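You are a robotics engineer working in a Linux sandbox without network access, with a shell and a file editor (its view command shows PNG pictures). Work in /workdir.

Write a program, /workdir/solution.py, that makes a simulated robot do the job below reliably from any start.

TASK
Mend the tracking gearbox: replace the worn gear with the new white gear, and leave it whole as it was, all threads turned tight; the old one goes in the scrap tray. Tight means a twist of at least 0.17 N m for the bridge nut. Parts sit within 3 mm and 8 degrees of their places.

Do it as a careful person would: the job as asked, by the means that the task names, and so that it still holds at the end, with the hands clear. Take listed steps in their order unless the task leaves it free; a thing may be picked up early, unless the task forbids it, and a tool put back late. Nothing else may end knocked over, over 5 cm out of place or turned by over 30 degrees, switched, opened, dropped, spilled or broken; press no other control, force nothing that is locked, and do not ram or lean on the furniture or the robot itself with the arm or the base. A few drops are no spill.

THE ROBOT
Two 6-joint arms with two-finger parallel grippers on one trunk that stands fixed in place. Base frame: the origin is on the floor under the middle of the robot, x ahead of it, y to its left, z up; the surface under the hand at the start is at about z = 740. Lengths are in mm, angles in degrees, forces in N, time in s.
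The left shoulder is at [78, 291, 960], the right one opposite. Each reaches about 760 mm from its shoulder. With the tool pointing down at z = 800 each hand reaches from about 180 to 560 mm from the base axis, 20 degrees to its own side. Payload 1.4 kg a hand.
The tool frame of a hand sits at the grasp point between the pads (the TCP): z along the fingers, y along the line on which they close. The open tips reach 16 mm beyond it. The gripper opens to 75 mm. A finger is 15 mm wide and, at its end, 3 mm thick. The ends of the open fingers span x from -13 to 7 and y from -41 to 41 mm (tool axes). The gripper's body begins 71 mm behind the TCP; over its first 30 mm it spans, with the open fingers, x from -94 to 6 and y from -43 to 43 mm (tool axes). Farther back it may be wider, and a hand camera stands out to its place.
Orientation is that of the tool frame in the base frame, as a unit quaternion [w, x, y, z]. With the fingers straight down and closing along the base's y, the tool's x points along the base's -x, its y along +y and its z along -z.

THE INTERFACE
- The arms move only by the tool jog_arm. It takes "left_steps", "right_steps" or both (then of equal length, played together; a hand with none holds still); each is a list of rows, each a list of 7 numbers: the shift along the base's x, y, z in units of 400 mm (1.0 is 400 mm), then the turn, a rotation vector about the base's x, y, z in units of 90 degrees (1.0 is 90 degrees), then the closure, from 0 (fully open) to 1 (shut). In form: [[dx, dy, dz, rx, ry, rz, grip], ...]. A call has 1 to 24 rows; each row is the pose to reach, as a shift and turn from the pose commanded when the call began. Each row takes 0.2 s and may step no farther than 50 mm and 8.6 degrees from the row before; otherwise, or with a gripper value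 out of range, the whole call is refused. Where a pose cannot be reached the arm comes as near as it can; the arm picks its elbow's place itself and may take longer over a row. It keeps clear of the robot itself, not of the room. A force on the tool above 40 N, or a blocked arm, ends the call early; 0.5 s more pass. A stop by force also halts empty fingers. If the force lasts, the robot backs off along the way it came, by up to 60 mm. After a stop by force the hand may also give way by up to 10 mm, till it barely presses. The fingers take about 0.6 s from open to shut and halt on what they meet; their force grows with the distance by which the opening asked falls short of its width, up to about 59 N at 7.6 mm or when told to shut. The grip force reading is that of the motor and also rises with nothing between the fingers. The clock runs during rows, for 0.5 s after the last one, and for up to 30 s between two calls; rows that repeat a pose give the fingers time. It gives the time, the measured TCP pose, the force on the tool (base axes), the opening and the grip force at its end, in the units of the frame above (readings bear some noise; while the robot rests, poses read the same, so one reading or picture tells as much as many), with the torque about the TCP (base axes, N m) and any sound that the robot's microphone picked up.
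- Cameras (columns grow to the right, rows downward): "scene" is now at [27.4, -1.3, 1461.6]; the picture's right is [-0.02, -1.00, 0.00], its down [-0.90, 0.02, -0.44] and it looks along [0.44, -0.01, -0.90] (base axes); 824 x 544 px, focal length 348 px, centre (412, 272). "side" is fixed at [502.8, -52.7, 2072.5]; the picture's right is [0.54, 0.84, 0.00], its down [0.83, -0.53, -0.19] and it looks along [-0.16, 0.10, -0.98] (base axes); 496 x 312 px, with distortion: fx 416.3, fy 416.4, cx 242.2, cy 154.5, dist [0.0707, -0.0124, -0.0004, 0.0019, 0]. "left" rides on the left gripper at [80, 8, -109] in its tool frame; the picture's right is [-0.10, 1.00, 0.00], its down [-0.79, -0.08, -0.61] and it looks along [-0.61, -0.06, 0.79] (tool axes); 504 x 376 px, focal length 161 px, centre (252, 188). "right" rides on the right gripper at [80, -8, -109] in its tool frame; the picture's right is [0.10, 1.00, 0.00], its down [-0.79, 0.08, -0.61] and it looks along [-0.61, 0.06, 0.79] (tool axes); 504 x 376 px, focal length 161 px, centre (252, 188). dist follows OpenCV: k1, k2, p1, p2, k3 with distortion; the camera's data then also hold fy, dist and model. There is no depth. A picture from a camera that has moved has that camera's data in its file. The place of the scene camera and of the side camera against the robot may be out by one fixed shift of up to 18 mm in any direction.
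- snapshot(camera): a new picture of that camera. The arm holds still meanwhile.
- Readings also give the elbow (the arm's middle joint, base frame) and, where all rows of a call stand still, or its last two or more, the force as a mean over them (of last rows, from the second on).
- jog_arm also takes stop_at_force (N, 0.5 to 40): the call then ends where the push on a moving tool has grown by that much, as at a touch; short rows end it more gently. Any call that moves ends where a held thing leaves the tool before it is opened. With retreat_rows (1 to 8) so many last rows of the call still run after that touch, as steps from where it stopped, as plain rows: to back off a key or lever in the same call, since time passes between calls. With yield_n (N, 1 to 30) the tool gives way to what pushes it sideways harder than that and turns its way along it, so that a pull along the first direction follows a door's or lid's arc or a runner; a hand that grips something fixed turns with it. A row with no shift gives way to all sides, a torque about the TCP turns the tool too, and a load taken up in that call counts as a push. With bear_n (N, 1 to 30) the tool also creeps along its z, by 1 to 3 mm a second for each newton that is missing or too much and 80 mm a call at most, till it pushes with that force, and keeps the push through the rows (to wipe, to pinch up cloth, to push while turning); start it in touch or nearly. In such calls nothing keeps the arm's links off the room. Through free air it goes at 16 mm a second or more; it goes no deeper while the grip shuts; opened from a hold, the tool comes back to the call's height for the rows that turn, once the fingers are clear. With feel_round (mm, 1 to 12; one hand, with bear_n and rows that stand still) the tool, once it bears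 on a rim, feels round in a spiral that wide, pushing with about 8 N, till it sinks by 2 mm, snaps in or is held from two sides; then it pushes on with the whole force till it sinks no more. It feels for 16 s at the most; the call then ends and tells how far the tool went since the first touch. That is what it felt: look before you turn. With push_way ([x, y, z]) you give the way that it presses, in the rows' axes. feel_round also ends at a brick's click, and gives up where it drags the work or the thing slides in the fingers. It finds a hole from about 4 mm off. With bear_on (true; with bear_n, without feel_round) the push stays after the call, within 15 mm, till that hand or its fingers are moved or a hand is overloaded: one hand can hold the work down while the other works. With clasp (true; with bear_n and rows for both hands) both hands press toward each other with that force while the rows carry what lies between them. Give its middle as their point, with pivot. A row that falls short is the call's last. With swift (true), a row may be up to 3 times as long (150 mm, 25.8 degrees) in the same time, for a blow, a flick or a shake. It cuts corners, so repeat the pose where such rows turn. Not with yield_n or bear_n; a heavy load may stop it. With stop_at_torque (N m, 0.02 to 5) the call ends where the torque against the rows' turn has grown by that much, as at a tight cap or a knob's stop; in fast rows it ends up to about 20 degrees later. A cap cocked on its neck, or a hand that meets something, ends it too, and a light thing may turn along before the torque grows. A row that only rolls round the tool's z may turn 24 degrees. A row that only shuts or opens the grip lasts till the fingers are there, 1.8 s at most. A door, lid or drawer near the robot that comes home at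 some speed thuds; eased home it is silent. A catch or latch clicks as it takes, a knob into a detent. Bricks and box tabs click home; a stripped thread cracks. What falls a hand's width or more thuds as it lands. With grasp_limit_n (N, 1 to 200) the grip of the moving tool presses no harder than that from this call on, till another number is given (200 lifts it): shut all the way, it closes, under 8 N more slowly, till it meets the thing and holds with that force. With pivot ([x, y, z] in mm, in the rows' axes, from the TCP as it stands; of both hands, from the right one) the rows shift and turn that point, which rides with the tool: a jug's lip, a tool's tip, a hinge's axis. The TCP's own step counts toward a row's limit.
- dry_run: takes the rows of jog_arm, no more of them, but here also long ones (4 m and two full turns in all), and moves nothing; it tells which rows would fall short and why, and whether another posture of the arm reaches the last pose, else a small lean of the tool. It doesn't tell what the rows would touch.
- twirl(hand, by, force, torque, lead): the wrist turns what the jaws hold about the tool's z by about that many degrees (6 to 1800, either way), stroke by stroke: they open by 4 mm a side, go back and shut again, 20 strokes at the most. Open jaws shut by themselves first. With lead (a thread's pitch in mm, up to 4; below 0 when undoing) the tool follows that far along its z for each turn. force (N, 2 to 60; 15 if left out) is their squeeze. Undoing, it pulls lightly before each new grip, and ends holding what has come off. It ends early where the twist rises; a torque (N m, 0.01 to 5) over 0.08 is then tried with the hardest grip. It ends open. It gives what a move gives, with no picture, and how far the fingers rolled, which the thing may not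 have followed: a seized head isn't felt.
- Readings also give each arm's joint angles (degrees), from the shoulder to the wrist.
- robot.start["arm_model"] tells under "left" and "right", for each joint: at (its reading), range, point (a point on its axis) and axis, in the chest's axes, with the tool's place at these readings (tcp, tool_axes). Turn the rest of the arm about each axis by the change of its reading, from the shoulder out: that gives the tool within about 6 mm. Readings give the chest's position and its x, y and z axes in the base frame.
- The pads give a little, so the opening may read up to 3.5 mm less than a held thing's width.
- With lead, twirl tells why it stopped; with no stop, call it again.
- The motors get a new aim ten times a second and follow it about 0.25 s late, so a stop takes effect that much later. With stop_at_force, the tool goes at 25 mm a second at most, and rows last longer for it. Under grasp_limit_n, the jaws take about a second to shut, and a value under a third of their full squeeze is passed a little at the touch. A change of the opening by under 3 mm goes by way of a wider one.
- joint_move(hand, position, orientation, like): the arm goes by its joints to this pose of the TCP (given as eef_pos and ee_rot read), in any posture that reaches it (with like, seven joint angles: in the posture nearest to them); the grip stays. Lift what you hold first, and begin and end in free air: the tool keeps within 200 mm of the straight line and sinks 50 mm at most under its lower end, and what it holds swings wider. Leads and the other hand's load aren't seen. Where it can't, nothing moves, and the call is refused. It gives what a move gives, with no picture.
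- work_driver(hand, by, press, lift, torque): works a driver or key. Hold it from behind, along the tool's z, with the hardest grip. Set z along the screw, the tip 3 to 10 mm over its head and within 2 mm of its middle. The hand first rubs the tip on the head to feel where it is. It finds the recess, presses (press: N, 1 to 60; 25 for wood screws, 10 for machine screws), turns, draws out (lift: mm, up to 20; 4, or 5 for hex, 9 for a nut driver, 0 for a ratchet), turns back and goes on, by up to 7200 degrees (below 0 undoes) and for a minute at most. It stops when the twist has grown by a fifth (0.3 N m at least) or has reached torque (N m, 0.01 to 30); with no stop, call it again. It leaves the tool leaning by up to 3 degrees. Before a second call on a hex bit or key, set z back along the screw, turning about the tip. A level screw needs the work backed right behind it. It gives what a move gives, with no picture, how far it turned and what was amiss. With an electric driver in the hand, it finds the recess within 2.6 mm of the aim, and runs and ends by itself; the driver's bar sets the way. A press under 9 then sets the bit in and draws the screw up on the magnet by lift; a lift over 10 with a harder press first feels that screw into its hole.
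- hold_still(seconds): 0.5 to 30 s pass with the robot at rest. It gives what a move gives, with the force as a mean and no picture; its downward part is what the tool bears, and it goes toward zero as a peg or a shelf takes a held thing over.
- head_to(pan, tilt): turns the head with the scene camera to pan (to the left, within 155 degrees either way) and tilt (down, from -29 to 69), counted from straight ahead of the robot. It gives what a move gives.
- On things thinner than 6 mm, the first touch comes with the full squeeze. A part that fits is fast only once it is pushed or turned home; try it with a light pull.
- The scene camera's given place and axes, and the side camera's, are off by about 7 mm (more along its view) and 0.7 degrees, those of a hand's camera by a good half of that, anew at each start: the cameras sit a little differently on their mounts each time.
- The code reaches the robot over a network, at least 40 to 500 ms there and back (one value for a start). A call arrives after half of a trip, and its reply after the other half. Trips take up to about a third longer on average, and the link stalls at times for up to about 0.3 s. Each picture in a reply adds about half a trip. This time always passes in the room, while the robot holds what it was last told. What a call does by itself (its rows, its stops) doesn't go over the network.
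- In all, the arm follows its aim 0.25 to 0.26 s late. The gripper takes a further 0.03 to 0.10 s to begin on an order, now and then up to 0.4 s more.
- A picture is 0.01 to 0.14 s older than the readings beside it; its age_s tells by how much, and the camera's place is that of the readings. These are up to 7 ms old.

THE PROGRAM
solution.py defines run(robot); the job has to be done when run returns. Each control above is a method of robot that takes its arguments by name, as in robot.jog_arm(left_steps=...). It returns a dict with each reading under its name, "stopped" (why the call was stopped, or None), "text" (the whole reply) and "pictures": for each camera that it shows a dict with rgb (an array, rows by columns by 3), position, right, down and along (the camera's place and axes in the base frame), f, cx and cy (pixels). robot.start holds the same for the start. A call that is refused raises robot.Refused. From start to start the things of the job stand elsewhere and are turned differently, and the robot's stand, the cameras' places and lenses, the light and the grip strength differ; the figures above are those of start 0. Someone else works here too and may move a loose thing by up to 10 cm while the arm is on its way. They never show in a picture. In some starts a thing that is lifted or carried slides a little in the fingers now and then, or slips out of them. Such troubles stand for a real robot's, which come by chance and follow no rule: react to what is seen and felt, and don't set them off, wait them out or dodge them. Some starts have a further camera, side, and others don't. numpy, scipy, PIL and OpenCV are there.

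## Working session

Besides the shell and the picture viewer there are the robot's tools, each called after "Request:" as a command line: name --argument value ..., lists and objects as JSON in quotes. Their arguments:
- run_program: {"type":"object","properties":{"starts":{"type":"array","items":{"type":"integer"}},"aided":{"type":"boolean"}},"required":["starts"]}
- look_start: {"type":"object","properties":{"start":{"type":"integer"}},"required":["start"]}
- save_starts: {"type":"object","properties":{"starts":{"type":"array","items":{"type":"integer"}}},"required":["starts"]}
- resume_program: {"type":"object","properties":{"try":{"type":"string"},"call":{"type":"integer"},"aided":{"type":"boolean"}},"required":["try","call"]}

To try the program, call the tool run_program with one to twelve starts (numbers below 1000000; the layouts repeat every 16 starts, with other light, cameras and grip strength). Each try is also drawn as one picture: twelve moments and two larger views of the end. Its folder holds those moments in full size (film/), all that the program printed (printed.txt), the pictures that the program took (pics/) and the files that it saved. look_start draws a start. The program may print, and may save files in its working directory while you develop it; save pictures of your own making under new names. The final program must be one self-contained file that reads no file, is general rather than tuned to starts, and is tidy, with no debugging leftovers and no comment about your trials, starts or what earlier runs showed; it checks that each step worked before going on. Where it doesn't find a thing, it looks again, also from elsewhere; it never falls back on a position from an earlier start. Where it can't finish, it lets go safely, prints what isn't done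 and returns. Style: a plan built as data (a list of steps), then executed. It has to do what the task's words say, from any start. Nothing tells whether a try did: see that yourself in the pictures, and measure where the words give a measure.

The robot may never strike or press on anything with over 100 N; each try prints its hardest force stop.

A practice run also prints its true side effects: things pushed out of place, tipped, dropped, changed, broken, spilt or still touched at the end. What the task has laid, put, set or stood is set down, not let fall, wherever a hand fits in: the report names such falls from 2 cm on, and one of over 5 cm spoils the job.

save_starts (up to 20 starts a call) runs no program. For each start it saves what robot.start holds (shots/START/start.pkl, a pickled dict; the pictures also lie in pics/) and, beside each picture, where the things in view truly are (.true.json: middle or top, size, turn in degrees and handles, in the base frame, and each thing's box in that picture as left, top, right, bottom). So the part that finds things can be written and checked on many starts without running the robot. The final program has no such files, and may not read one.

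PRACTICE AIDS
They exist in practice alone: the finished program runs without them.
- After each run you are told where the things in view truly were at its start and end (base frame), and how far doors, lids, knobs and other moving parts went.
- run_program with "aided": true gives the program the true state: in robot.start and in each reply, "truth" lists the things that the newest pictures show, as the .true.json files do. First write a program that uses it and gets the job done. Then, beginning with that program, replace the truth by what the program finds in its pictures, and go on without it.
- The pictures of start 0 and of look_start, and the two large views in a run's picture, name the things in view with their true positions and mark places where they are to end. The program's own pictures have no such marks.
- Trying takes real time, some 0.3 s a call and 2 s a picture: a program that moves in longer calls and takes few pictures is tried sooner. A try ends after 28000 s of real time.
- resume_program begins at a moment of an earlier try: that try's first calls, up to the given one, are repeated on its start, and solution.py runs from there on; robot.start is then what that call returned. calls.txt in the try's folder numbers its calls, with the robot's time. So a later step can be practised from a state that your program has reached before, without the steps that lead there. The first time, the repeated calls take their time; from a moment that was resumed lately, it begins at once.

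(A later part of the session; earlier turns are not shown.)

Request:
run_program --starts '[0,1,2,3,4,5,6,7,8,9,10,11]' --aided true

```text
start 0: the program ran to its end; ended at 336 s after 174 calls; force stops 0; side effects: none; picture: runs/015_start0/film.png
truly, at the start (base frame, mm): white gear middle [291.0, -122.0, 758.0], turned 78.0 degrees; blue gear middle [375.0, 96.0, 800.0], turned -86.0 degrees; orange gear middle [375.0, 59.0, 809.0], turned -86.0 degrees; bridge plate middle [375.0, 110.0, 823.0], turned -90.0 degrees; bridge nut middle [375.0, 215.0, 833.0], turned -90.0 degrees; bridge nut middle [375.0, 5.0, 833.0], turned -90.0 degrees; worn gear middle [375.0, 134.0, 791.0], turned -86.0 degrees; scrap tray top [430.0, -120.0, 753.0], turned -90.0 degrees; gearbox chassis middle [375.0, 110.0, 794.0], turned -90.0 degrees; gearbox board middle [405.0, 110.0, 749.0], turned -90.0 degrees; scrap tray middle [430.0, -120.0, 761.0], turned -90.0 degrees; gearbox leaflet middle [685.0, 117.0, 873.0], turned -89.0 degrees
truly, at the end (base frame, mm): white gear middle [291.0, -122.0, 758.0], turned 78.0 degrees; blue gear middle [377.0, 96.0, 800.0], turned -85.0 degrees; orange gear middle [378.0, 58.0, 809.0], turned -86.0 degrees; bridge plate middle [377.0, 109.0, 823.0], turned -89.0 degrees; bridge nut middle [375.0, 214.0, 833.0], turned -89.0 degrees; bridge nut middle [429.0, -15.0, 761.0], turned 50.0 degrees; worn gear middle [377.0, 133.0, 791.0], turned -85.0 degrees; scrap tray top [430.0, -120.0, 753.0], turned -90.0 degrees; gearbox chassis middle [377.0, 109.0, 794.0], turned -89.0 degrees; scrap tray middle [430.0, -120.0, 761.0], turned -90.0 degrees; gearbox board middle [405.0, 110.0, 749.0], turned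 -90.0 degrees; yellow lead middle [563.0, -348.0, 743.0]; red lead middle [563.0, -473.0, 743.0]
1 drops 0 ok; RESULT take_off ('right nut',) the right nut cannot be moved to a free spot 174 282.8 ['cannot be moved to a free spot', 'cannot be moved to a free spot', 'cannot be moved to a free spot', 'cannot be moved to a free spot', 'cannot be moved to a free spot', 'cannot be moved to a free spot', 'cannot be moved to a free spot', 'cannot be moved to a free spot']

start 1: the program ran to its end; ended at 821 s after 527 calls; force stops 2, the hardest at 41 N; side effects: none; picture: runs/015_start1/film.png
truly, at the start (base frame, mm): white gear middle [324.0, -226.0, 758.0], turned 58.0 degrees; blue gear middle [425.0, -54.0, 800.0], turned -86.0 degrees; orange gear middle [425.0, -91.0, 809.0], turned -86.0 degrees; bridge plate middle [425.0, -40.0, 823.0], turned -90.0 degrees; bridge nut middle [425.0, 65.0, 833.0], turned -90.0 degrees; bridge nut middle [425.0, -145.0, 833.0], turned -90.0 degrees; worn gear middle [425.0, -16.0, 791.0], turned -86.0 degrees; scrap tray top [480.0, -270.0, 753.0], turned -90.0 degrees; scrap tray middle [480.0, -270.0, 761.0], turned -90.0 degrees; gearbox chassis middle [425.0, -40.0, 794.0], turned -90.0 degrees; gearbox board middle [455.0, -40.0, 749.0], turned -90.0 degrees; yellow lead middle [613.0, -498.0, 743.0]
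truly, at the end (base frame, mm): white gear middle [328.0, -67.0, 758.0], turned -155.0 degrees; blue gear middle [426.0, -52.0, 800.0], turned -86.0 degrees; orange gear middle [426.0, -89.0, 809.0], turned -85.0 degrees; bridge plate middle [426.0, -38.0, 823.0], turned -90.0 degrees; bridge nut middle [425.0, 67.0, 833.0], turned -90.0 degrees; bridge nut middle [426.0, -143.0, 833.0], turned -90.0 degrees; worn gear middle [426.0, -14.0, 791.0], turned -86.0 degrees; gearbox chassis middle [426.0, -38.0, 794.0], turned -90.0 degrees; gearbox board middle [455.0, -39.0, 749.0], turned -90.0 degrees; scrap tray middle [481.0, -269.0, 761.0], turned -90.0 degrees; gearbox leaflet middle [738.0, -19.0, 873.0], turned -88.0 degrees
7 drops 7 ok; NOW | true [-98 -29   9] yaw -155 tilt 0 err [ 0.   4.1 -0.1] mytilt 0.2 ['o not get round the white gear', 'white gear is not where it was', 'white gear is not where it was', 'white gear is not where it was']

start 2: the program ran to its end; ended at 354 s after 173 calls; force stops 1, the hardest at 40 N; side effects: none; picture: runs/015_start2/film.png
truly, at the start (base frame, mm): white gear middle [425.0, -208.0, 758.0], turned -56.0 degrees; blue gear middle [475.0, -3.0, 800.0], turned -86.0 degrees; orange gear middle [475.0, -41.0, 809.0], turned -86.0 degrees; bridge plate middle [475.0, 10.0, 823.0], turned -90.0 degrees; bridge nut middle [475.0, 115.0, 833.0], turned -90.0 degrees; bridge nut middle [475.0, -95.0, 833.0], turned -90.0 degrees; worn gear middle [475.0, 34.0, 791.0], turned -86.0 degrees; scrap tray top [530.0, -220.0, 753.0], turned -90.0 degrees; gearbox chassis middle [475.0, 10.0, 794.0], turned -90.0 degrees; scrap tray middle [530.0, -220.0, 761.0], turned -90.0 degrees; gearbox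 board middle [505.0, 10.0, 749.0], turned -90.0 degrees
truly, at the end (base frame, mm): white gear middle [426.0, -208.0, 758.0], turned -56.0 degrees; blue gear middle [478.0, -4.0, 800.0], turned -85.0 degrees; orange gear middle [478.0, -41.0, 809.0], turned -85.0 degrees; bridge plate middle [477.0, 9.0, 823.0], turned -89.0 degrees; bridge nut middle [476.0, 114.0, 833.0], turned -89.0 degrees; bridge nut middle [421.0, -93.0, 756.0], turned -140.0 degrees; worn gear middle [477.0, 33.0, 791.0], turned -85.0 degrees; scrap tray top [531.0, -220.0, 753.0], turned -90.0 degrees; scrap tray middle [531.0, -220.0, 761.0], turned -90.0 degrees; gearbox chassis middle [477.0, 9.0, 794.0], turned -89.0 degrees; gearbox board middle [506.0, 10.0, 749.0], turned -90.0 degrees
1 drops 0 ok; RESULT take_off ('right nut',) the right nut cannot be moved to a free spot 173 294.7 ['the right nut has been moved', 'cannot be moved to a free spot', 'cannot be moved to a free spot', 'cannot be moved to a free spot', 'cannot be moved to a free spot', 'cannot be moved to a free spot', 'cannot be moved to a free spot', 'cannot be moved to a free spot']

start 3: the program ran to its end; ended at 621 s after 379 calls; force stops 0; side effects: none; picture: runs/015_start3/film.png
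truly, at the start (base frame, mm): white gear middle [390.0, 133.0, 757.0], turned 74.0 degrees; blue gear middle [525.0, 97.0, 800.0], turned -86.0 degrees; orange gear middle [525.0, 59.0, 809.0], turned -86.0 degrees; bridge plate middle [525.0, 110.0, 823.0], turned -90.0 degrees; bridge nut middle [525.0, 215.0, 833.0], turned -90.0 degrees; bridge nut middle [525.0, 5.0, 833.0], turned -90.0 degrees; worn gear middle [525.0, 134.0, 791.0], turned -86.0 degrees; scrap tray top [478.0, -175.0, 753.0], turned -97.0 degrees; gearbox chassis middle [525.0, 110.0, 794.0], turned -90.0 degrees; scrap tray middle [478.0, -175.0, 761.0], turned -97.0 degrees; gearbox board middle [555.0, 110.0, 749.0], turned -90.0 degrees
truly, at the end (base frame, mm): white gear middle [390.0, 132.0, 757.0], turned 74.0 degrees; blue gear middle [527.0, 97.0, 800.0], turned -86.0 degrees; orange gear middle [527.0, 59.0, 809.0], turned -86.0 degrees; bridge plate middle [445.0, 37.0, 752.0], turned -94.0 degrees; bridge nut middle [491.0, 308.0, 756.0], turned 54.0 degrees; bridge nut middle [424.0, 71.0, 756.0], turned -47.0 degrees; worn gear middle [527.0, 134.0, 791.0], turned -86.0 degrees; scrap tray top [478.0, -175.0, 753.0], turned -97.0 degrees; scrap tray middle [478.0, -175.0, 761.0], turned -97.0 degrees; gearbox chassis middle [527.0, 110.0, 794.0], turned -90.0 degrees; gearbox board middle [555.0, 110.0, 749.0], turned -90.0 degrees
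2 drops 8 ok; NOW | true [-82 -73   3] yaw -94 tilt 0 err [ 0.   1.5 -1.6] mytilt 4.8 ['the plate has been moved']

start 4: the program ran to its end; ended at 265 s after 163 calls; force stops 0; side effects: none; picture: runs/015_start4/film.png
truly, at the start (base frame, mm): white gear middle [354.0, 167.0, 758.0], turned 148.0 degrees; blue gear middle [475.0, 97.0, 800.0], turned -86.0 degrees; orange gear middle [475.0, 59.0, 809.0], turned -86.0 degrees; bridge plate middle [475.0, 110.0, 823.0], turned -90.0 degrees; bridge nut middle [475.0, 215.0, 833.0], turned -90.0 degrees; bridge nut middle [475.0, 5.0, 833.0], turned -90.0 degrees; worn gear middle [475.0, 134.0, 791.0], turned -86.0 degrees; scrap tray top [530.0, -120.0, 753.0], turned -90.0 degrees; gearbox chassis middle [475.0, 110.0, 794.0], turned -90.0 degrees; gearbox board middle [505.0, 110.0, 749.0], turned -90.0 degrees; scrap tray middle [530.0, -120.0, 761.0], turned -90.0 degrees
truly, at the end (base frame, mm): white gear middle [354.0, 167.0, 758.0], turned 148.0 degrees; blue gear middle [475.0, 97.0, 800.0], turned -86.0 degrees; orange gear middle [475.0, 59.0, 809.0], turned -86.0 degrees; bridge plate middle [475.0, 110.0, 823.0], turned -90.0 degrees; bridge nut middle [475.0, 215.0, 833.0], turned -90.0 degrees; bridge nut middle [548.0, -12.0, 762.0], turned 69.0 degrees; worn gear middle [475.0, 134.0, 791.0], turned -86.0 degrees; scrap tray top [530.0, -120.0, 753.0], turned -90.0 degrees; gearbox chassis middle [475.0, 110.0, 794.0], turned -90.0 degrees; gearbox board middle [505.0, 110.0, 749.0], turned -90.0 degrees; scrap tray middle [530.0, -120.0, 761.0], turned -90.0 degrees
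1 drops 0 ok; RESULT take_off ('right nut',) the right nut cannot be moved to a free spot 163 237.8 ['cannot be moved to a free spot', 'cannot be moved to a free spot', 'cannot be moved to a free spot', 'cannot be moved to a free spot', 'cannot be moved to a free spot', 'cannot be moved to a free spot', 'cannot be moved to a free spot', 'cannot be moved to a free spot']

start 5: the program ran to its end; ended at 798 s after 579 calls; force stops 0; side effects: none; picture: runs/015_start5/film.png
truly, at the start (base frame, mm): white gear middle [470.0, -38.0, 758.0], turned -60.0 degrees; blue gear middle [375.0, -53.0, 800.0], turned -86.0 degrees; orange gear middle [375.0, -91.0, 809.0], turned -86.0 degrees; bridge plate middle [375.0, -40.0, 823.0], turned -90.0 degrees; bridge nut middle [375.0, 65.0, 833.0], turned -90.0 degrees; bridge nut middle [375.0, -145.0, 833.0], turned -90.0 degrees; worn gear middle [375.0, -16.0, 791.0], turned -86.0 degrees; scrap tray top [308.0, -295.0, 753.0], turned 87.0 degrees; gearbox chassis middle [375.0, -40.0, 794.0], turned -90.0 degrees; scrap tray middle [308.0, -295.0, 761.0], turned 87.0 degrees; gearbox board middle [405.0, -40.0, 749.0], turned -90.0 degrees; gearbox leaflet middle [695.0, -46.0, 873.0], turned -93.0 degrees
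truly, at the end (base frame, mm): white gear middle [354.0, 251.0, 758.0], turned -156.0 degrees; blue gear middle [375.0, -53.0, 800.0], turned -86.0 degrees; orange gear middle [375.0, -91.0, 809.0], turned -86.0 degrees; bridge plate middle [375.0, -40.0, 823.0], turned -90.0 degrees; bridge nut middle [375.0, 65.0, 833.0], turned -90.0 degrees; bridge nut middle [375.0, -145.0, 833.0], turned -90.0 degrees; worn gear middle [375.0, -16.0, 791.0], turned -86.0 degrees; scrap tray top [307.0, -295.0, 753.0], turned 87.0 degrees; gearbox chassis middle [375.0, -40.0, 794.0], turned -90.0 degrees; scrap tray middle [307.0, -295.0, 761.0], turned 87.0 degrees; gearbox board middle [405.0, -40.0, 749.0], turned -90.0 degrees; gearbox leaflet middle [695.0, -46.0, 873.0], turned -93.0 degrees; yellow lead middle [563.0, -498.0, 743.0]
8 drops 8 ok; NOW | true [-21 291   9] yaw -156 tilt 0 err [ 0.8  0.9 -0. ] mytilt 0.2 ['d not get there (out of reach)', 'white gear is not where it was', 'the white gear has been moved']

start 6: the program ran to its end; ended at 878 s after 550 calls; force stops 0; side effects: none; picture: runs/015_start6/film.png
truly, at the start (base frame, mm): white gear middle [346.0, -140.0, 758.0], turned -106.0 degrees; blue gear middle [425.0, 96.0, 800.0], turned -86.0 degrees; orange gear middle [425.0, 59.0, 809.0], turned -86.0 degrees; bridge plate middle [425.0, 110.0, 823.0], turned -90.0 degrees; bridge nut middle [425.0, 215.0, 833.0], turned -90.0 degrees; bridge nut middle [425.0, 5.0, 833.0], turned -90.0 degrees; worn gear middle [425.0, 134.0, 791.0], turned -86.0 degrees; scrap tray top [461.0, -84.0, 753.0], turned 176.0 degrees; gearbox chassis middle [425.0, 110.0, 794.0], turned -90.0 degrees; gearbox board middle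 [455.0, 110.0, 749.0], turned -90.0 degrees; scrap tray middle [461.0, -84.0, 761.0], turned 176.0 degrees
truly, at the end (base frame, mm): white gear middle [346.0, -140.0, 758.0], turned -106.0 degrees; blue gear middle [426.0, 96.0, 800.0], turned -86.0 degrees; orange gear middle [426.0, 59.0, 809.0], turned -86.0 degrees; bridge plate middle [425.0, 110.0, 823.0], turned -90.0 degrees; bridge nut middle [425.0, 215.0, 833.0], turned -90.0 degrees; bridge nut middle [415.0, 106.0, 833.0], turned 118.0 degrees; worn gear middle [425.0, 134.0, 791.0], turned -86.0 degrees; scrap tray top [461.0, -84.0, 753.0], turned 176.0 degrees; gearbox chassis middle [425.0, 110.0, 794.0], turned -90.0 degrees; gearbox board middle [455.0, 110.0, 749.0], turned -90.0 degrees; scrap tray middle [461.0, -84.0, 761.0], turned 176.0 degrees; yellow lead middle [613.0, -348.0, 743.0]
3 drops 2 ok; RESULT take_off ('right nut',) the plate cannot be moved to a free spot 550 854.7 ['the right nut has been moved', 'the right nut has been moved', ' right nut is not where it was', 'the right nut has been moved', 'the right nut has been moved', 'do not get round the right nut', 'do not get round the right nut', ' right nut is not where it was', 'cannot be moved to a free spot', 'cannot be moved to a free spot', 'cannot be moved to a free spot', 'cannot be moved to a free spot', 'cannot be moved to a free spot', 'cannot be moved to a free spot', 'cannot be moved to a free spot', 'cannot be moved to a free spot']

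start 7: the program ran to its end; ended at 620 s after 362 calls; force stops 0; side effects: none; picture: runs/015_start7/film.png
truly, at the start (base frame, mm): white gear middle [300.0, -59.0, 758.0], turned 24.0 degrees; blue gear middle [425.0, 146.0, 800.0], turned -86.0 degrees; orange gear middle [425.0, 109.0, 809.0], turned -86.0 degrees; bridge plate middle [425.0, 160.0, 823.0], turned -90.0 degrees; bridge nut middle [425.0, 265.0, 833.0], turned -90.0 degrees; bridge nut middle [425.0, 55.0, 833.0], turned -90.0 degrees; worn gear middle [425.0, 184.0, 791.0], turned -86.0 degrees; scrap tray top [480.0, -70.0, 753.0], turned -90.0 degrees; gearbox chassis middle [425.0, 160.0, 794.0], turned -90.0 degrees; gearbox board middle [455.0, 160.0, 749.0], turned -90.0 degrees; scrap tray middle [480.0, -70.0, 761.0], turned -90.0 degrees
truly, at the end (base frame, mm): white gear middle [522.0, 173.0, 758.0], turned 107.0 degrees; blue gear middle [425.0, 147.0, 800.0], turned -86.0 degrees; orange gear middle [425.0, 109.0, 809.0], turned -89.0 degrees; bridge plate middle [425.0, 160.0, 823.0], turned -90.0 degrees; bridge nut middle [425.0, 265.0, 833.0], turned -90.0 degrees; bridge nut middle [425.0, 55.0, 833.0], turned -90.0 degrees; worn gear middle [425.0, 184.0, 791.0], turned -86.0 degrees; scrap tray top [480.0, -70.0, 753.0], turned -90.0 degrees; gearbox chassis middle [425.0, 160.0, 794.0], turned -90.0 degrees; gearbox board middle [455.0, 160.0, 749.0], turned -90.0 degrees; scrap tray middle [480.0, -70.0, 761.0], turned -90.0 degrees; yellow lead middle [613.0, -298.0, 743.0]
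6 drops 5 ok; RESULT take_off ('white gear',) the white gear cannot be moved to a free spot 362 585.9 ['white gear is not where it was', 'white gear is not where it was', 'cannot be moved to a free spot', 'cannot be moved to a free spot', 'cannot be moved to a free spot', 'cannot be moved to a free spot', 'cannot be moved to a free spot', 'cannot be moved to a free spot', 'cannot be moved to a free spot', 'cannot be moved to a free spot']

start 8: the program ran to its end; ended at 966 s after 613 calls; force stops 0; side effects: gear nut1 on the floor; gear bridge is still touched; picture: runs/015_start8/film.png
truly, at the start (base frame, mm): white gear middle [247.0, 8.0, 758.0], turned 121.0 degrees; blue gear middle [375.0, 146.0, 800.0], turned -86.0 degrees; orange gear middle [375.0, 109.0, 809.0], turned -86.0 degrees; bridge plate middle [375.0, 160.0, 823.0], turned -90.0 degrees; bridge nut middle [375.0, 265.0, 833.0], turned -90.0 degrees; bridge nut middle [375.0, 55.0, 833.0], turned -90.0 degrees; worn gear middle [375.0, 184.0, 791.0], turned -86.0 degrees; scrap tray top [430.0, -70.0, 753.0], turned -90.0 degrees; gearbox chassis middle [375.0, 160.0, 794.0], turned -90.0 degrees; gearbox board middle [405.0, 160.0, 749.0], turned -90.0 degrees; scrap tray middle [430.0, -70.0, 761.0], turned -90.0 degrees; gearbox leaflet middle [695.0, 101.0, 873.0], turned -91.0 degrees
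truly, at the end (base frame, mm): white gear middle [247.0, 8.0, 758.0], turned 121.0 degrees; blue gear middle [375.0, 146.0, 800.0], turned -86.0 degrees; orange gear middle [375.0, 109.0, 809.0], turned -86.0 degrees; bridge plate middle [375.0, 160.0, 823.0], turned -90.0 degrees; bridge nut middle [375.0, 265.0, 833.0], turned -90.0 degrees; bridge nut middle [26.0, 235.0, 7.0], turned 107.0 degrees; worn gear middle [375.0, 184.0, 791.0], turned -86.0 degrees; scrap tray top [430.0, -70.0, 753.0], turned -90.0 degrees; gearbox chassis middle [375.0, 160.0, 794.0], turned -90.0 degrees; gearbox board middle [405.0, 160.0, 749.0], turned -90.0 degrees; scrap tray middle [430.0, -70.0, 761.0], turned -90.0 degrees; gearbox leaflet middle [695.0, 101.0, 873.0], turned -91.0 degrees; yellow lead middle [563.0, -298.0, 743.0]; red lead middle [563.0, -423.0, 743.0]
1 drops 0 ok; RESULT take_off ('right nut',) the right nut is not where it was 613 966.0 [' right nut is not where it was', ' right nut is not where it was', ' right nut is not where it was', ' right nut is not where it was', ' right nut is not where it was', ' right nut is not where it was', ' right nut is not where it was', ' right nut is not where it was']

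start 9: the program ran to its end; ended at 534 s after 312 calls; force stops 0; side effects: none; picture: runs/015_start9/film.png
truly, at the start (base frame, mm): white gear middle [306.0, -43.0, 758.0], turned 109.0 degrees; blue gear middle [425.0, 47.0, 800.0], turned -86.0 degrees; orange gear middle [425.0, 9.0, 809.0], turned -86.0 degrees; bridge plate middle [425.0, 60.0, 823.0], turned -90.0 degrees; bridge nut middle [425.0, 165.0, 833.0], turned -90.0 degrees; bridge nut middle [425.0, -45.0, 833.0], turned -90.0 degrees; worn gear middle [425.0, 84.0, 791.0], turned -86.0 degrees; scrap tray top [480.0, -170.0, 753.0], turned -90.0 degrees; gearbox chassis middle [425.0, 60.0, 794.0], turned -90.0 degrees; gearbox board middle [455.0, 60.0, 749.0], turned -90.0 degrees; scrap tray middle [480.0, -170.0, 761.0], turned -90.0 degrees
truly, at the end (base frame, mm): white gear middle [517.0, 80.0, 758.0], turned 36.0 degrees; blue gear middle [425.0, 47.0, 800.0], turned -85.0 degrees; orange gear middle [425.0, 9.0, 809.0], turned -86.0 degrees; bridge plate middle [425.0, 60.0, 823.0], turned -90.0 degrees; bridge nut middle [425.0, 165.0, 833.0], turned -90.0 degrees; bridge nut middle [425.0, -45.0, 833.0], turned -90.0 degrees; worn gear middle [425.0, 84.0, 791.0], turned -86.0 degrees; scrap tray top [480.0, -170.0, 753.0], turned -90.0 degrees; scrap tray middle [480.0, -170.0, 761.0], turned -90.0 degrees; gearbox chassis middle [425.0, 60.0, 794.0], turned -90.0 degrees; gearbox board middle [455.0, 60.0, 749.0], turned -90.0 degrees; yellow lead middle [613.0, -398.0, 743.0]
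6 drops 5 ok; RESULT take_off ('white gear',) the white gear cannot be moved to a free spot 312 502.1 ['white gear is not where it was', 'nnot hold the white gear there', 'cannot be moved to a free spot', 'cannot be moved to a free spot', 'cannot be moved to a free spot', 'cannot be moved to a free spot', 'cannot be moved to a free spot', 'cannot be moved to a free spot', 'cannot be moved to a free spot', 'cannot be moved to a free spot']

start 10: the program ran to its end; ended at 790 s after 445 calls; force stops 0; side effects: none; picture: runs/015_start10/film.png
truly, at the start (base frame, mm): white gear middle [369.0, 103.0, 758.0], turned 28.0 degrees; blue gear middle [475.0, -4.0, 800.0], turned -86.0 degrees; orange gear middle [475.0, -41.0, 809.0], turned -86.0 degrees; bridge plate middle [475.0, 10.0, 823.0], turned -90.0 degrees; bridge nut middle [475.0, 115.0, 833.0], turned -90.0 degrees; bridge nut middle [475.0, -95.0, 833.0], turned -90.0 degrees; worn gear middle [475.0, 34.0, 791.0], turned -86.0 degrees; scrap tray top [530.0, -220.0, 753.0], turned -90.0 degrees; gearbox chassis middle [475.0, 10.0, 794.0], turned -90.0 degrees; gearbox board middle [505.0, 10.0, 749.0], turned -90.0 degrees; scrap tray middle [530.0, -220.0, 761.0], turned -90.0 degrees
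truly, at the end (base frame, mm): white gear middle [369.0, 103.0, 758.0], turned 28.0 degrees; blue gear middle [476.0, -4.0, 800.0], turned -84.0 degrees; orange gear middle [477.0, -42.0, 809.0], turned -86.0 degrees; bridge plate middle [476.0, 9.0, 823.0], turned -89.0 degrees; bridge nut middle [475.0, 114.0, 833.0], turned -89.0 degrees; bridge nut middle [576.0, -22.0, 756.0], turned -22.0 degrees; worn gear middle [476.0, 33.0, 791.0], turned -85.0 degrees; scrap tray top [530.0, -220.0, 753.0], turned -90.0 degrees; scrap tray middle [530.0, -220.0, 761.0], turned -90.0 degrees; gearbox chassis middle [477.0, 9.0, 794.0], turned -89.0 degrees; gearbox board middle [505.0, 10.0, 749.0], turned -90.0 degrees
3 drops 2 ok; RESULT take_off ('right nut',) the right nut cannot be moved to a free spot 445 737.6 ['cannot be moved to a free spot', 'cannot be moved to a free spot', 'cannot be moved to a free spot', 'cannot be moved to a free spot', 'cannot be moved to a free spot', 'cannot be moved to a free spot', 'cannot be moved to a free spot', 'cannot be moved to a free spot']

start 11: the program ran to its end; ended at 682 s after 399 calls; force stops 0; side effects: none; picture: runs/015_start11/film.png
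truly, at the start (base frame, mm): white gear middle [392.0, -71.0, 757.0], turned -90.0 degrees; blue gear middle [525.0, 47.0, 800.0], turned -86.0 degrees; orange gear middle [525.0, 9.0, 809.0], turned -86.0 degrees; bridge plate middle [525.0, 60.0, 823.0], turned -90.0 degrees; bridge nut middle [525.0, 165.0, 833.0], turned -90.0 degrees; bridge nut middle [525.0, -45.0, 833.0], turned -90.0 degrees; worn gear middle [525.0, 84.0, 791.0], turned -86.0 degrees; scrap tray top [545.0, -153.0, 753.0], turned 148.0 degrees; scrap tray middle [545.0, -153.0, 761.0], turned 148.0 degrees; gearbox chassis middle [525.0, 60.0, 794.0], turned -90.0 degrees; gearbox board middle [555.0, 60.0, 749.0], turned -90.0 degrees
truly, at the end (base frame, mm): white gear middle [392.0, -71.0, 757.0], turned -90.0 degrees; blue gear middle [526.0, 47.0, 800.0], turned -86.0 degrees; orange gear middle [526.0, 9.0, 809.0], turned -86.0 degrees; bridge plate middle [465.0, 152.0, 752.0], turned -107.0 degrees; bridge nut middle [456.0, 260.0, 756.0], turned 53.0 degrees; bridge nut middle [427.0, -121.0, 756.0], turned 54.0 degrees; worn gear middle [527.0, 84.0, 791.0], turned -86.0 degrees; scrap tray top [545.0, -153.0, 753.0], turned 148.0 degrees; scrap tray middle [545.0, -153.0, 761.0], turned 148.0 degrees; gearbox chassis middle [526.0, 60.0, 794.0], turned -90.0 degrees
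2 drops 1 ok; RESULT take_off ('plate',) the plate cannot be moved to a free spot 399 665.6 ['ate is not between the fingers', 'the plate is not where it was', 'cannot be moved to a free spot', 'cannot be moved to a free spot', 'cannot be moved to a free spot', 'cannot be moved to a free spot', 'cannot be moved to a free spot', 'cannot be moved to a free spot', 'cannot be moved to a free spot', 'cannot be moved to a free spot']
```

```bash
cd /workdir
for s in 0 2 4 10 7 9; do echo "== $s"; sed -n '/DROPPED/,$p' runs/015_start$s/trace.txt | grep "DROPPED\|hunt\|relay\|TROUBLE\|NOW" | grep -v "cannot be moved" | sed 's/[LR] gap.*Mz [-0-9.]*//' | cut -c1-150; done
```

```text
== 0
DROPPED 110 right nut board (-34.71717928323891, -167.85560768969083) lean 22.719067215526536
  121 hunt right nut span 400 score 1.54 rival 1.31 | true [  52 -124   12] yaw 50 tilt 90 err [  74.6 -301.3   -2.5] mytilt 127.4
  124 hunt right nut span 70 nothing; best [np.float32(0.79)] | unknown; true [(array([  0., 104.,  84.]), 0), (array([  54., -125.,   12.]), 90)]
  130 hunt right nut span 70 nothing; best [np.float32(0.81)] | unknown; true [(array([  0., 104.,  84.]), 0), (array([  54., -125.,   12.]), 90)]
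  136 hunt right nut span 70 nothing; best [np.float32(0.83)] | unknown; true [(array([  0., 104.,  84.]), 0), (array([  54., -125.,   12.]), 90)]
  153 hunt right nut span 400 score 1.11 rival 0.83 | true [ -2 105  84] yaw -89 tilt 0 err [ 4.1 -2.3 -0.8] mytilt 119.6
  156 hunt right nut span 70 nothing; best [np.float32(0.2)] | unknown; true [(array([  0., 104.,  84.]), 0), (array([  54., -125.,   12.]), 90)]
  162 hunt right nut span 70 score 1.28 rival 0.25 | true [ -2 105  84] yaw -89 tilt 0 err [ 3.9  0.9 -0. ] mytilt 142.5
== 2
DROPPED 114 right nut board (-78.79574844289407, -137.12257413645284) lean 35.75597389506348
  123 hunt right nut span 400 score 1.49 rival 1.45 | true [-55 -97   7] yaw -138 tilt 180 err [-2.7 -1.4  1.8] mytilt 131.4
  127 hunt right nut span 70 score 1.73 rival 1.49 | true [-55 -97   7] yaw -138 tilt 180 err [-1.9  0.6  0.4] mytilt 180.0
  127 relay right nut left -130 179.98 90.0  | true [-55 -97   7] yaw -138 tilt 180 err [-1.9  0.6  0.4] mytilt 180.0
TROUBLE 157 Trouble('the right nut has been moved')
== 4
DROPPED 134 right nut board (29.294687082800124, -149.71720457374693) lean 34.730821935012514
  144 hunt right nut span 400 score 1.55 rival 1.33 | true [  73 -122   13] yaw 69 tilt 90 err [ 1.6  0.1 -0.8] mytilt 90.0
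  149 hunt right nut span 70 score 1.71 rival 1.32 | true [  73 -122   13] yaw 69 tilt 90 err [ 0.4 -0.8 -0.9] mytilt 90.0
== 10
DROPPED 118 right nut board (-73.79768182979564, -115.49636870791167) lean -4.374026674367421
  126 hunt right nut span 400 score 1.63 rival 1.57 | true [-110 -185    7] yaw -156 tilt 180 err [-1.5  1.8  0.5] mytilt 180.0
  129 hunt right nut span 70 score 1.92 rival 1.54 | true [-110 -185    7] yaw -156 tilt 180 err [-0.5 -0.4  0.4] mytilt 180.0
  129 relay right nut right -130 179.97 90.0  | true [-110 -185    7] yaw -156 tilt 180 err [-0.5 -0.4  0.4] mytilt 180.0
  161 hunt right nut span 400 nothing; best [np.float32(0.88)] | unknown; true [(array([  0., 104.,  84.]), 0), (array([-101., -235.,   12.]), 90)]
  164 hunt right nut span 400 nothing; best [np.float32(0.54)] | unknown; true [(array([  0., 104.,  84.]), 0), (array([-101., -235.,   12.]), 90)]
  167 hunt right nut span 400 nothing; best [np.float32(0.72)] | unknown; true [(array([  0., 104.,  84.]), 0), (array([-101., -235.,   12.]), 90)]
  185 hunt right nut span 400 score 1.66 rival 1.63 | true [-103 -234   12] yaw 25 tilt 90 err [-0.  -8.8 -4. ] mytilt 102.2
  191 hunt right nut span 70 score 1.75 rival 1.37 | true [-103 -234   12] yaw 25 tilt 90 err [-1.4  0.4  0.3] mytilt 90.1
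  191 relay right nut right 50 90.06 0.0  | true [-103 -234   12] yaw 25 tilt 90 err [-1.4  0.4  0.3] mytilt 90.1
  225 hunt right nut span 400 score 1.54 rival 1.52 | true [-104 -240    7] yaw -74 tilt 0 err [-1.4  1.   0.5] mytilt 0.0
  228 hunt right nut span 70 score 1.91 rival 1.70 | true [-104 -240    7] yaw -74 tilt 0 err [-1.7  0.5  0.5] mytilt 0.0
NOW | true [-104 -240    7] yaw -74 tilt 0 err [-1.7  0.5  0.5] mytilt 0.0
DROPPED 246 right nut board (-71.97184556778981, -19.771082121510744) lean 0.029148615104020337
  256 hunt right nut span 400 score 1.95 rival 1.82 | true [-113 -149    7] yaw -8 tilt 180 err [-1.7  1.2  0.5] mytilt 180.0
  262 hunt right nut span 70 score 1.96 rival 1.56 | true [-113 -149    7] yaw -8 tilt 180 err [-0.6  1.1  0.5] mytilt 180.0
  262 relay right nut right 140 179.95 90.0  | true [-113 -149    7] yaw -8 tilt 180 err [-0.6  1.1  0.5] mytilt 180.0
  302 hunt right nut span 400 nothing; best [np.float32(0.41)] | unknown; true [(array([  0., 104.,  84.]), 0), (array([ -98., -249.,   13.]), 90)]
  305 hunt right nut span 400 nothing; best [np.float32(0.74)] | unknown; true [(array([  0., 104.,  84.]), 0), (array([ -98., -249.,   13.]), 90)]
  309 hunt right nut span 400 nothing; best [np.float32(0.74)] | unknown; true [(array([  0., 104.,  84.]), 0), (array([ -98., -249.,   13.]), 90)]
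  317 hunt right nut span 400 nothing; best [np.float32(0.18)] | unknown; true [(array([  0., 104.,  84.]), 0), (array([ -98., -249.,   13.]), 90)]
  320 hunt right nut span 400 nothing; best [np.float32(0.42)] | unknown; true [(array([  0., 104.,  84.]), 0), (array([ -98., -249.,   13.]), 90)]
  327 hunt right nut span 400 score 1.85 rival 1.80 | true [-100 -248   13] yaw -155 tilt 90 err [  1.5 -10.4  -5.5] mytilt 180.0
  336 hunt right nut span 70 score 1.70 rival 1.58 | true [-100 -248   13] yaw -155 tilt 90 err [-1.2  0.7 -0.7] mytilt 90.0
  336 relay right nut right 50 90.0 0.0  | true [-100 -248   13] yaw -155 tilt 90 err [-1.2  0.7 -0.7] mytilt 90.0
  382 hunt right nut span 400 score 1.53 rival 1.52 | true [-105 -240    7] yaw 15 tilt 0 err [-4.2 -1.6  5.4] mytilt 90.0
  385 hunt right nut span 70 score 1.87 rival 1.67 | true [-105 -240    7] yaw 15 tilt 0 err [-1.1 -0.8  0.4] mytilt 0.0
NOW | true [-105 -240    7] yaw 15 tilt 0 err [-1.1 -0.8  0.4] mytilt 0.0
DROPPED 410 right nut box (19.091749943959627, -17.591229652490583) lean 31.6583451301492
  418 hunt right nut span 400 nothing; best [np.float32(0.66)] | unknown; true [(array([  0., 104.,  84.]), 0), (array([101., -32.,   7.]), 0)]
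  424 hunt right nut span 400 score 1.42 rival 1.40 | true [ 99 -31   7] yaw -22 tilt 0 err [ 3.4 -2.6  0.6] mytilt 180.0
  430 hunt right nut span 70 score 1.43 rival 1.38 | true [ 99 -31   7] yaw -22 tilt 0 err [ 4.4 -2.5  0.6] mytilt 180.0
== 7
DROPPED 40 white gear board (-61.62715177348216, -156.30246442539152) lean 14.00316834184246
  61 hunt white gear span 400 score 1.81 rival 1.48 | true [ -59 -153    9] yaw -58 tilt 0 err [ 1.3 -1.6 -0.2] mytilt 0.1
  67 hunt white gear span 70 score 1.61 rival 0.00 | true [ -59 -153    9] yaw -58 tilt 0 err [ 0.5 -0.7 -0.1] mytilt 0.2
NOW | true [ -59 -153    9] yaw -58 tilt 0 err [ 0.5 -0.7 -0.1] mytilt 0.2
DROPPED 85 white gear board (-37.72187185665796, -228.28224865604506) lean 31.40381838413964
  96 hunt white gear span 400 score 1.89 rival 1.74 | true [ -43 -241    9] yaw -82 tilt 0 err [ 1.6 -0.4 -0. ] mytilt 0.2
  99 hunt white gear span 70 score 1.99 rival 1.69 | true [ -43 -241    9] yaw -82 tilt 0 err [-0.7 -2.4  0.4] mytilt 0.2
NOW | true [ -43 -241    9] yaw -82 tilt 0 err [-0.7 -2.4  0.4] mytilt 0.2
DROPPED 119 white gear box (-13.025539365907758, -106.246824061015) lean 35.097504648741676
  127 hunt white gear span 400 score 1.97 rival 1.56 | true [ -74 -114    9] yaw -61 tilt 180 err [ 0.6  0.5 -0.1] mytilt 180.0
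  132 hunt white gear span 70 score 1.68 rival 1.25 | true [ -74 -114    9] yaw -61 tilt 180 err [ 1.3  0.1 -0.1] mytilt 179.8
  132 relay white gear left 140 179.83 90.0  | true [ -74 -114    9] yaw -61 tilt 180 err [ 1.3  0.1 -0.1] mytilt 179.8
  157 hunt white gear span 400 nothing; best [np.float32(0.18)] | unknown; true [(array([-88., 269.,  27.]), 90)]
  160 hunt white gear span 400 score 1.23 rival 1.05 | true [-88 269  27] yaw 37 tilt 90 err [ 120.8 -343.9   66.6] mytilt 6.8
  167 hunt white gear span 70 nothing; best [] | unknown; true [(array([-88., 269.,  27.]), 90)]
  173 hunt white gear span 70 nothing; best [] | unknown; true [(array([-88., 269.,  27.]), 90)]
  180 hunt white gear span 70 score 1.58 rival 1.47 | true [-88 269  27] yaw 37 tilt 90 err [  88.8 -273.9   58. ] mytilt 98.3
  180 relay white gear left 100 98.3 90.0  | true [-88 269  27] yaw 37 tilt 90 err [  88.8 -273.9   58. ] mytilt 98.3
TROUBLE 185 Trouble('the white gear is not where it was')
  195 hunt white gear span 400 score 1.44 rival 1.04 | true [-88 269  27] yaw 37 tilt 90 err [ 302.  -288.6  -16.3] mytilt 19.9
  199 hunt white gear span 70 nothing; best [np.float32(1.05)] | unknown; true [(array([-88., 269.,  27.]), 90)]
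  204 hunt white gear span 70 nothing; best [np.float32(1.03)] | unknown; true [(array([-88., 269.,  27.]), 90)]
  210 hunt white gear span 70 nothing; best [np.float32(0.85)] | unknown; true [(array([-88., 269.,  27.]), 90)]
  215 hunt white gear span 400 score 1.69 rival 1.36 | true [-88 269  27] yaw 37 tilt 90 err [-0.5  0.3  1.2] mytilt 89.8
  218 hunt white gear span 70 score 1.52 rival 0.64 | true [-88 269  27] yaw 37 tilt 90 err [ 1.3 -0.1  0.9] mytilt 89.7
  224 relay white gear left 42 89.67 0.0  | true [-88 269  27] yaw 37 tilt 90 err [ 1.3 -0.1  0.9] mytilt 89.7
TROUBLE 229 Trouble('the white gear is not where it was')
  238 hunt white gear span 400 score 1.98 rival 1.77 | true [-106  301    9] yaw 47 tilt 0 err [ 0.8 -0.  -0. ] mytilt 0.1
  241 hunt white gear span 70 score 1.98 rival 1.39 | true [-106  301    9] yaw 47 tilt 0 err [1.4 0.4 0. ] mytilt 0.3
NOW | true [-106  301    9] yaw 47 tilt 0 err [1.4 0.4 0. ] mytilt 0.3
DROPPED 268 white gear board (23.613344408171002, 188.2224844356531) lean -22.915017753854762
  280 hunt white gear span 400 score 1.93 rival 1.75 | true [ 22 173   9] yaw 101 tilt 0 err [-0.1 -1.1  0.1] mytilt 0.1
  283 hunt white gear span 70 score 1.91 rival 1.68 | true [ 22 173   9] yaw 101 tilt 0 err [-0.  -0.8  0.1] mytilt 0.1
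NOW | true [ 22 173   9] yaw 101 tilt 0 err [-0.  -0.8  0.1] mytilt 0.1
DROPPED 303 white gear board (-73.80157201089986, -37.304320579934824) lean 30.220502239603647
  314 hunt white gear span 400 score 2.01 rival 1.76 | true [-81 -46   9] yaw -42 tilt 0 err [ 1.3 -0.5  0. ] mytilt 0.1
  317 hunt white gear span 70 score 1.80 rival 1.31 | true [-81 -46   9] yaw -42 tilt 0 err [ 0.8  0.  -0.1] mytilt 0.2
NOW | true [-81 -46   9] yaw -42 tilt 0 err [ 0.8  0.  -0.1] mytilt 0.2
DROPPED 337 white gear box (14.651182904901702, 2.9908240491079567) lean 23.06795364408697
  345 hunt white gear span 400 score 1.68 rival 1.55 | true [97 13  9] yaw 107 tilt 180 err [-31.8   4.8  18.3] mytilt 175.1
  350 hunt white gear span 70 score 1.70 rival 1.58 | true [97 13  9] yaw 107 tilt 180 err [-35.2   4.3  19.3] mytilt 90.0
== 9
DROPPED 31 white gear board (-84.90109940763334, -227.41201668747925) lean 31.449714957700564
  42 hunt white gear span 400 score 1.92 rival 1.65 | true [ -89 -216    9] yaw 175 tilt 0 err [0.1 0.9 0. ] mytilt 0.0
  45 hunt white gear span 70 score 1.76 rival 1.27 | true [ -89 -216    9] yaw 175 tilt 0 err [-2.8  0.4  0. ] mytilt 0.2
NOW | true [ -89 -216    9] yaw 175 tilt 0 err [-2.8  0.4  0. ] mytilt 0.2
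DROPPED 65 white gear board (-64.76160901074778, -201.36339118833482) lean -24.87852742080654
  76 hunt white gear span 400 score 1.82 rival 1.53 | true [ -56 -218    9] yaw -101 tilt 0 err [ 0.5 -0.1 -0. ] mytilt 0.1
  79 hunt white gear span 70 score 1.56 rival 1.28 | true [ -56 -218    9] yaw -101 tilt 0 err [-0.8 -1.4 -0. ] mytilt 0.2
NOW | true [ -56 -218    9] yaw -101 tilt 0 err [-0.8 -1.4 -0. ] mytilt 0.2
DROPPED 97 white gear box (-13.695083631841431, -28.277034680069704) lean 14.873731307263675
  114 hunt white gear span 400 score 1.96 rival 1.62 | true [-71 -20   9] yaw -152 tilt 180 err [ 0.6 -0.9 -0. ] mytilt 180.0
  119 hunt white gear span 70 score 1.59 rival 1.18 | true [-71 -20   9] yaw -152 tilt 180 err [ 4.8 -4.8 -5.1] mytilt 177.7
  119 relay white gear left -130 177.75 90.0  | true [-71 -20   9] yaw -152 tilt 180 err [ 4.8 -4.8 -5.1] mytilt 177.7
TROUBLE 129 Trouble('the white gear is not where it was')
  138 hunt white gear span 400 score 1.96 rival 1.77 | true [-71 -20   9] yaw -152 tilt 180 err [ 2.  -1.4 -0.1] mytilt 179.9
  142 hunt white gear span 70 score 1.78 rival 1.15 | true [-71 -20   9] yaw -152 tilt 180 err [ 0.6 -0.3 -0.2] mytilt 179.9
  142 relay white gear left -135 179.88 90.0  | true [-71 -20   9] yaw -152 tilt 180 err [ 0.6 -0.3 -0.2] mytilt 179.9
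  167 hunt white gear span 400 score 1.71 rival 0.18 | true [-36 192  27] yaw -18 tilt 90 err [ 3.2 10.2  1.3] mytilt 90.0
  170 hunt white gear span 70 score 1.88 rival 1.50 | true [-36 192  27] yaw -18 tilt 90 err [1.8 0.5 1. ] mytilt 90.3
  170 relay white gear left -50 90.27 5.0  | true [-36 192  27] yaw -18 tilt 90 err [1.8 0.5 1. ] mytilt 90.3
TROUBLE 193 Trouble('the left hand cannot hold the white gear there')
NOW | true [-67 258   9] yaw 82 tilt 0 err [ 0.7  0.8 -0. ] mytilt 0.0
DROPPED 221 white gear board (-82.80942146576142, 198.36922844579618) lean 26.02333794790291
  231 hunt white gear span 400 score 2.02 rival 1.87 | true [-77 195   9] yaw 37 tilt 0 err [ 1.5 -0.5 -0. ] mytilt 0.1
  235 hunt white gear span 70 score 1.86 rival 1.56 | true [-77 195   9] yaw 37 tilt 0 err [ 1.2 -0.6  0. ] mytilt 0.1
NOW | true [-77 195   9] yaw 37 tilt 0 err [ 1.2 -0.6  0. ] mytilt 0.1
DROPPED 253 white gear board (-53.542404381275716, -152.07930599408394) lean 26.31738059841264
  262 hunt white gear span 400 score 1.95 rival 1.71 | true [ -46 -155    9] yaw 30 tilt 0 err [ 0.2  0.8 -0.1] mytilt 0.1
  268 hunt white gear span 70 score 1.89 rival 1.13 | true [ -46 -155    9] yaw 30 tilt 0 err [-0.7 -0.2 -0.1] mytilt 0.3
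NOW | true [ -46 -155    9] yaw 30 tilt 0 err [-0.7 -0.2 -0.1] mytilt 0.3
DROPPED 286 white gear box (20.22938848545165, 23.585355780702002) lean 28.274476379395523
  295 hunt white gear span 400 score 1.36 rival 1.17 | true [92 20  9] yaw 36 tilt 180 err [131.3  55.   10.2] mytilt 90.0
  300 hunt white gear span 70 score 1.12 rival 1.02 | true [92 20  9] yaw 36 tilt 180 err [124.9  52.8  10.3] mytilt 90.0
```

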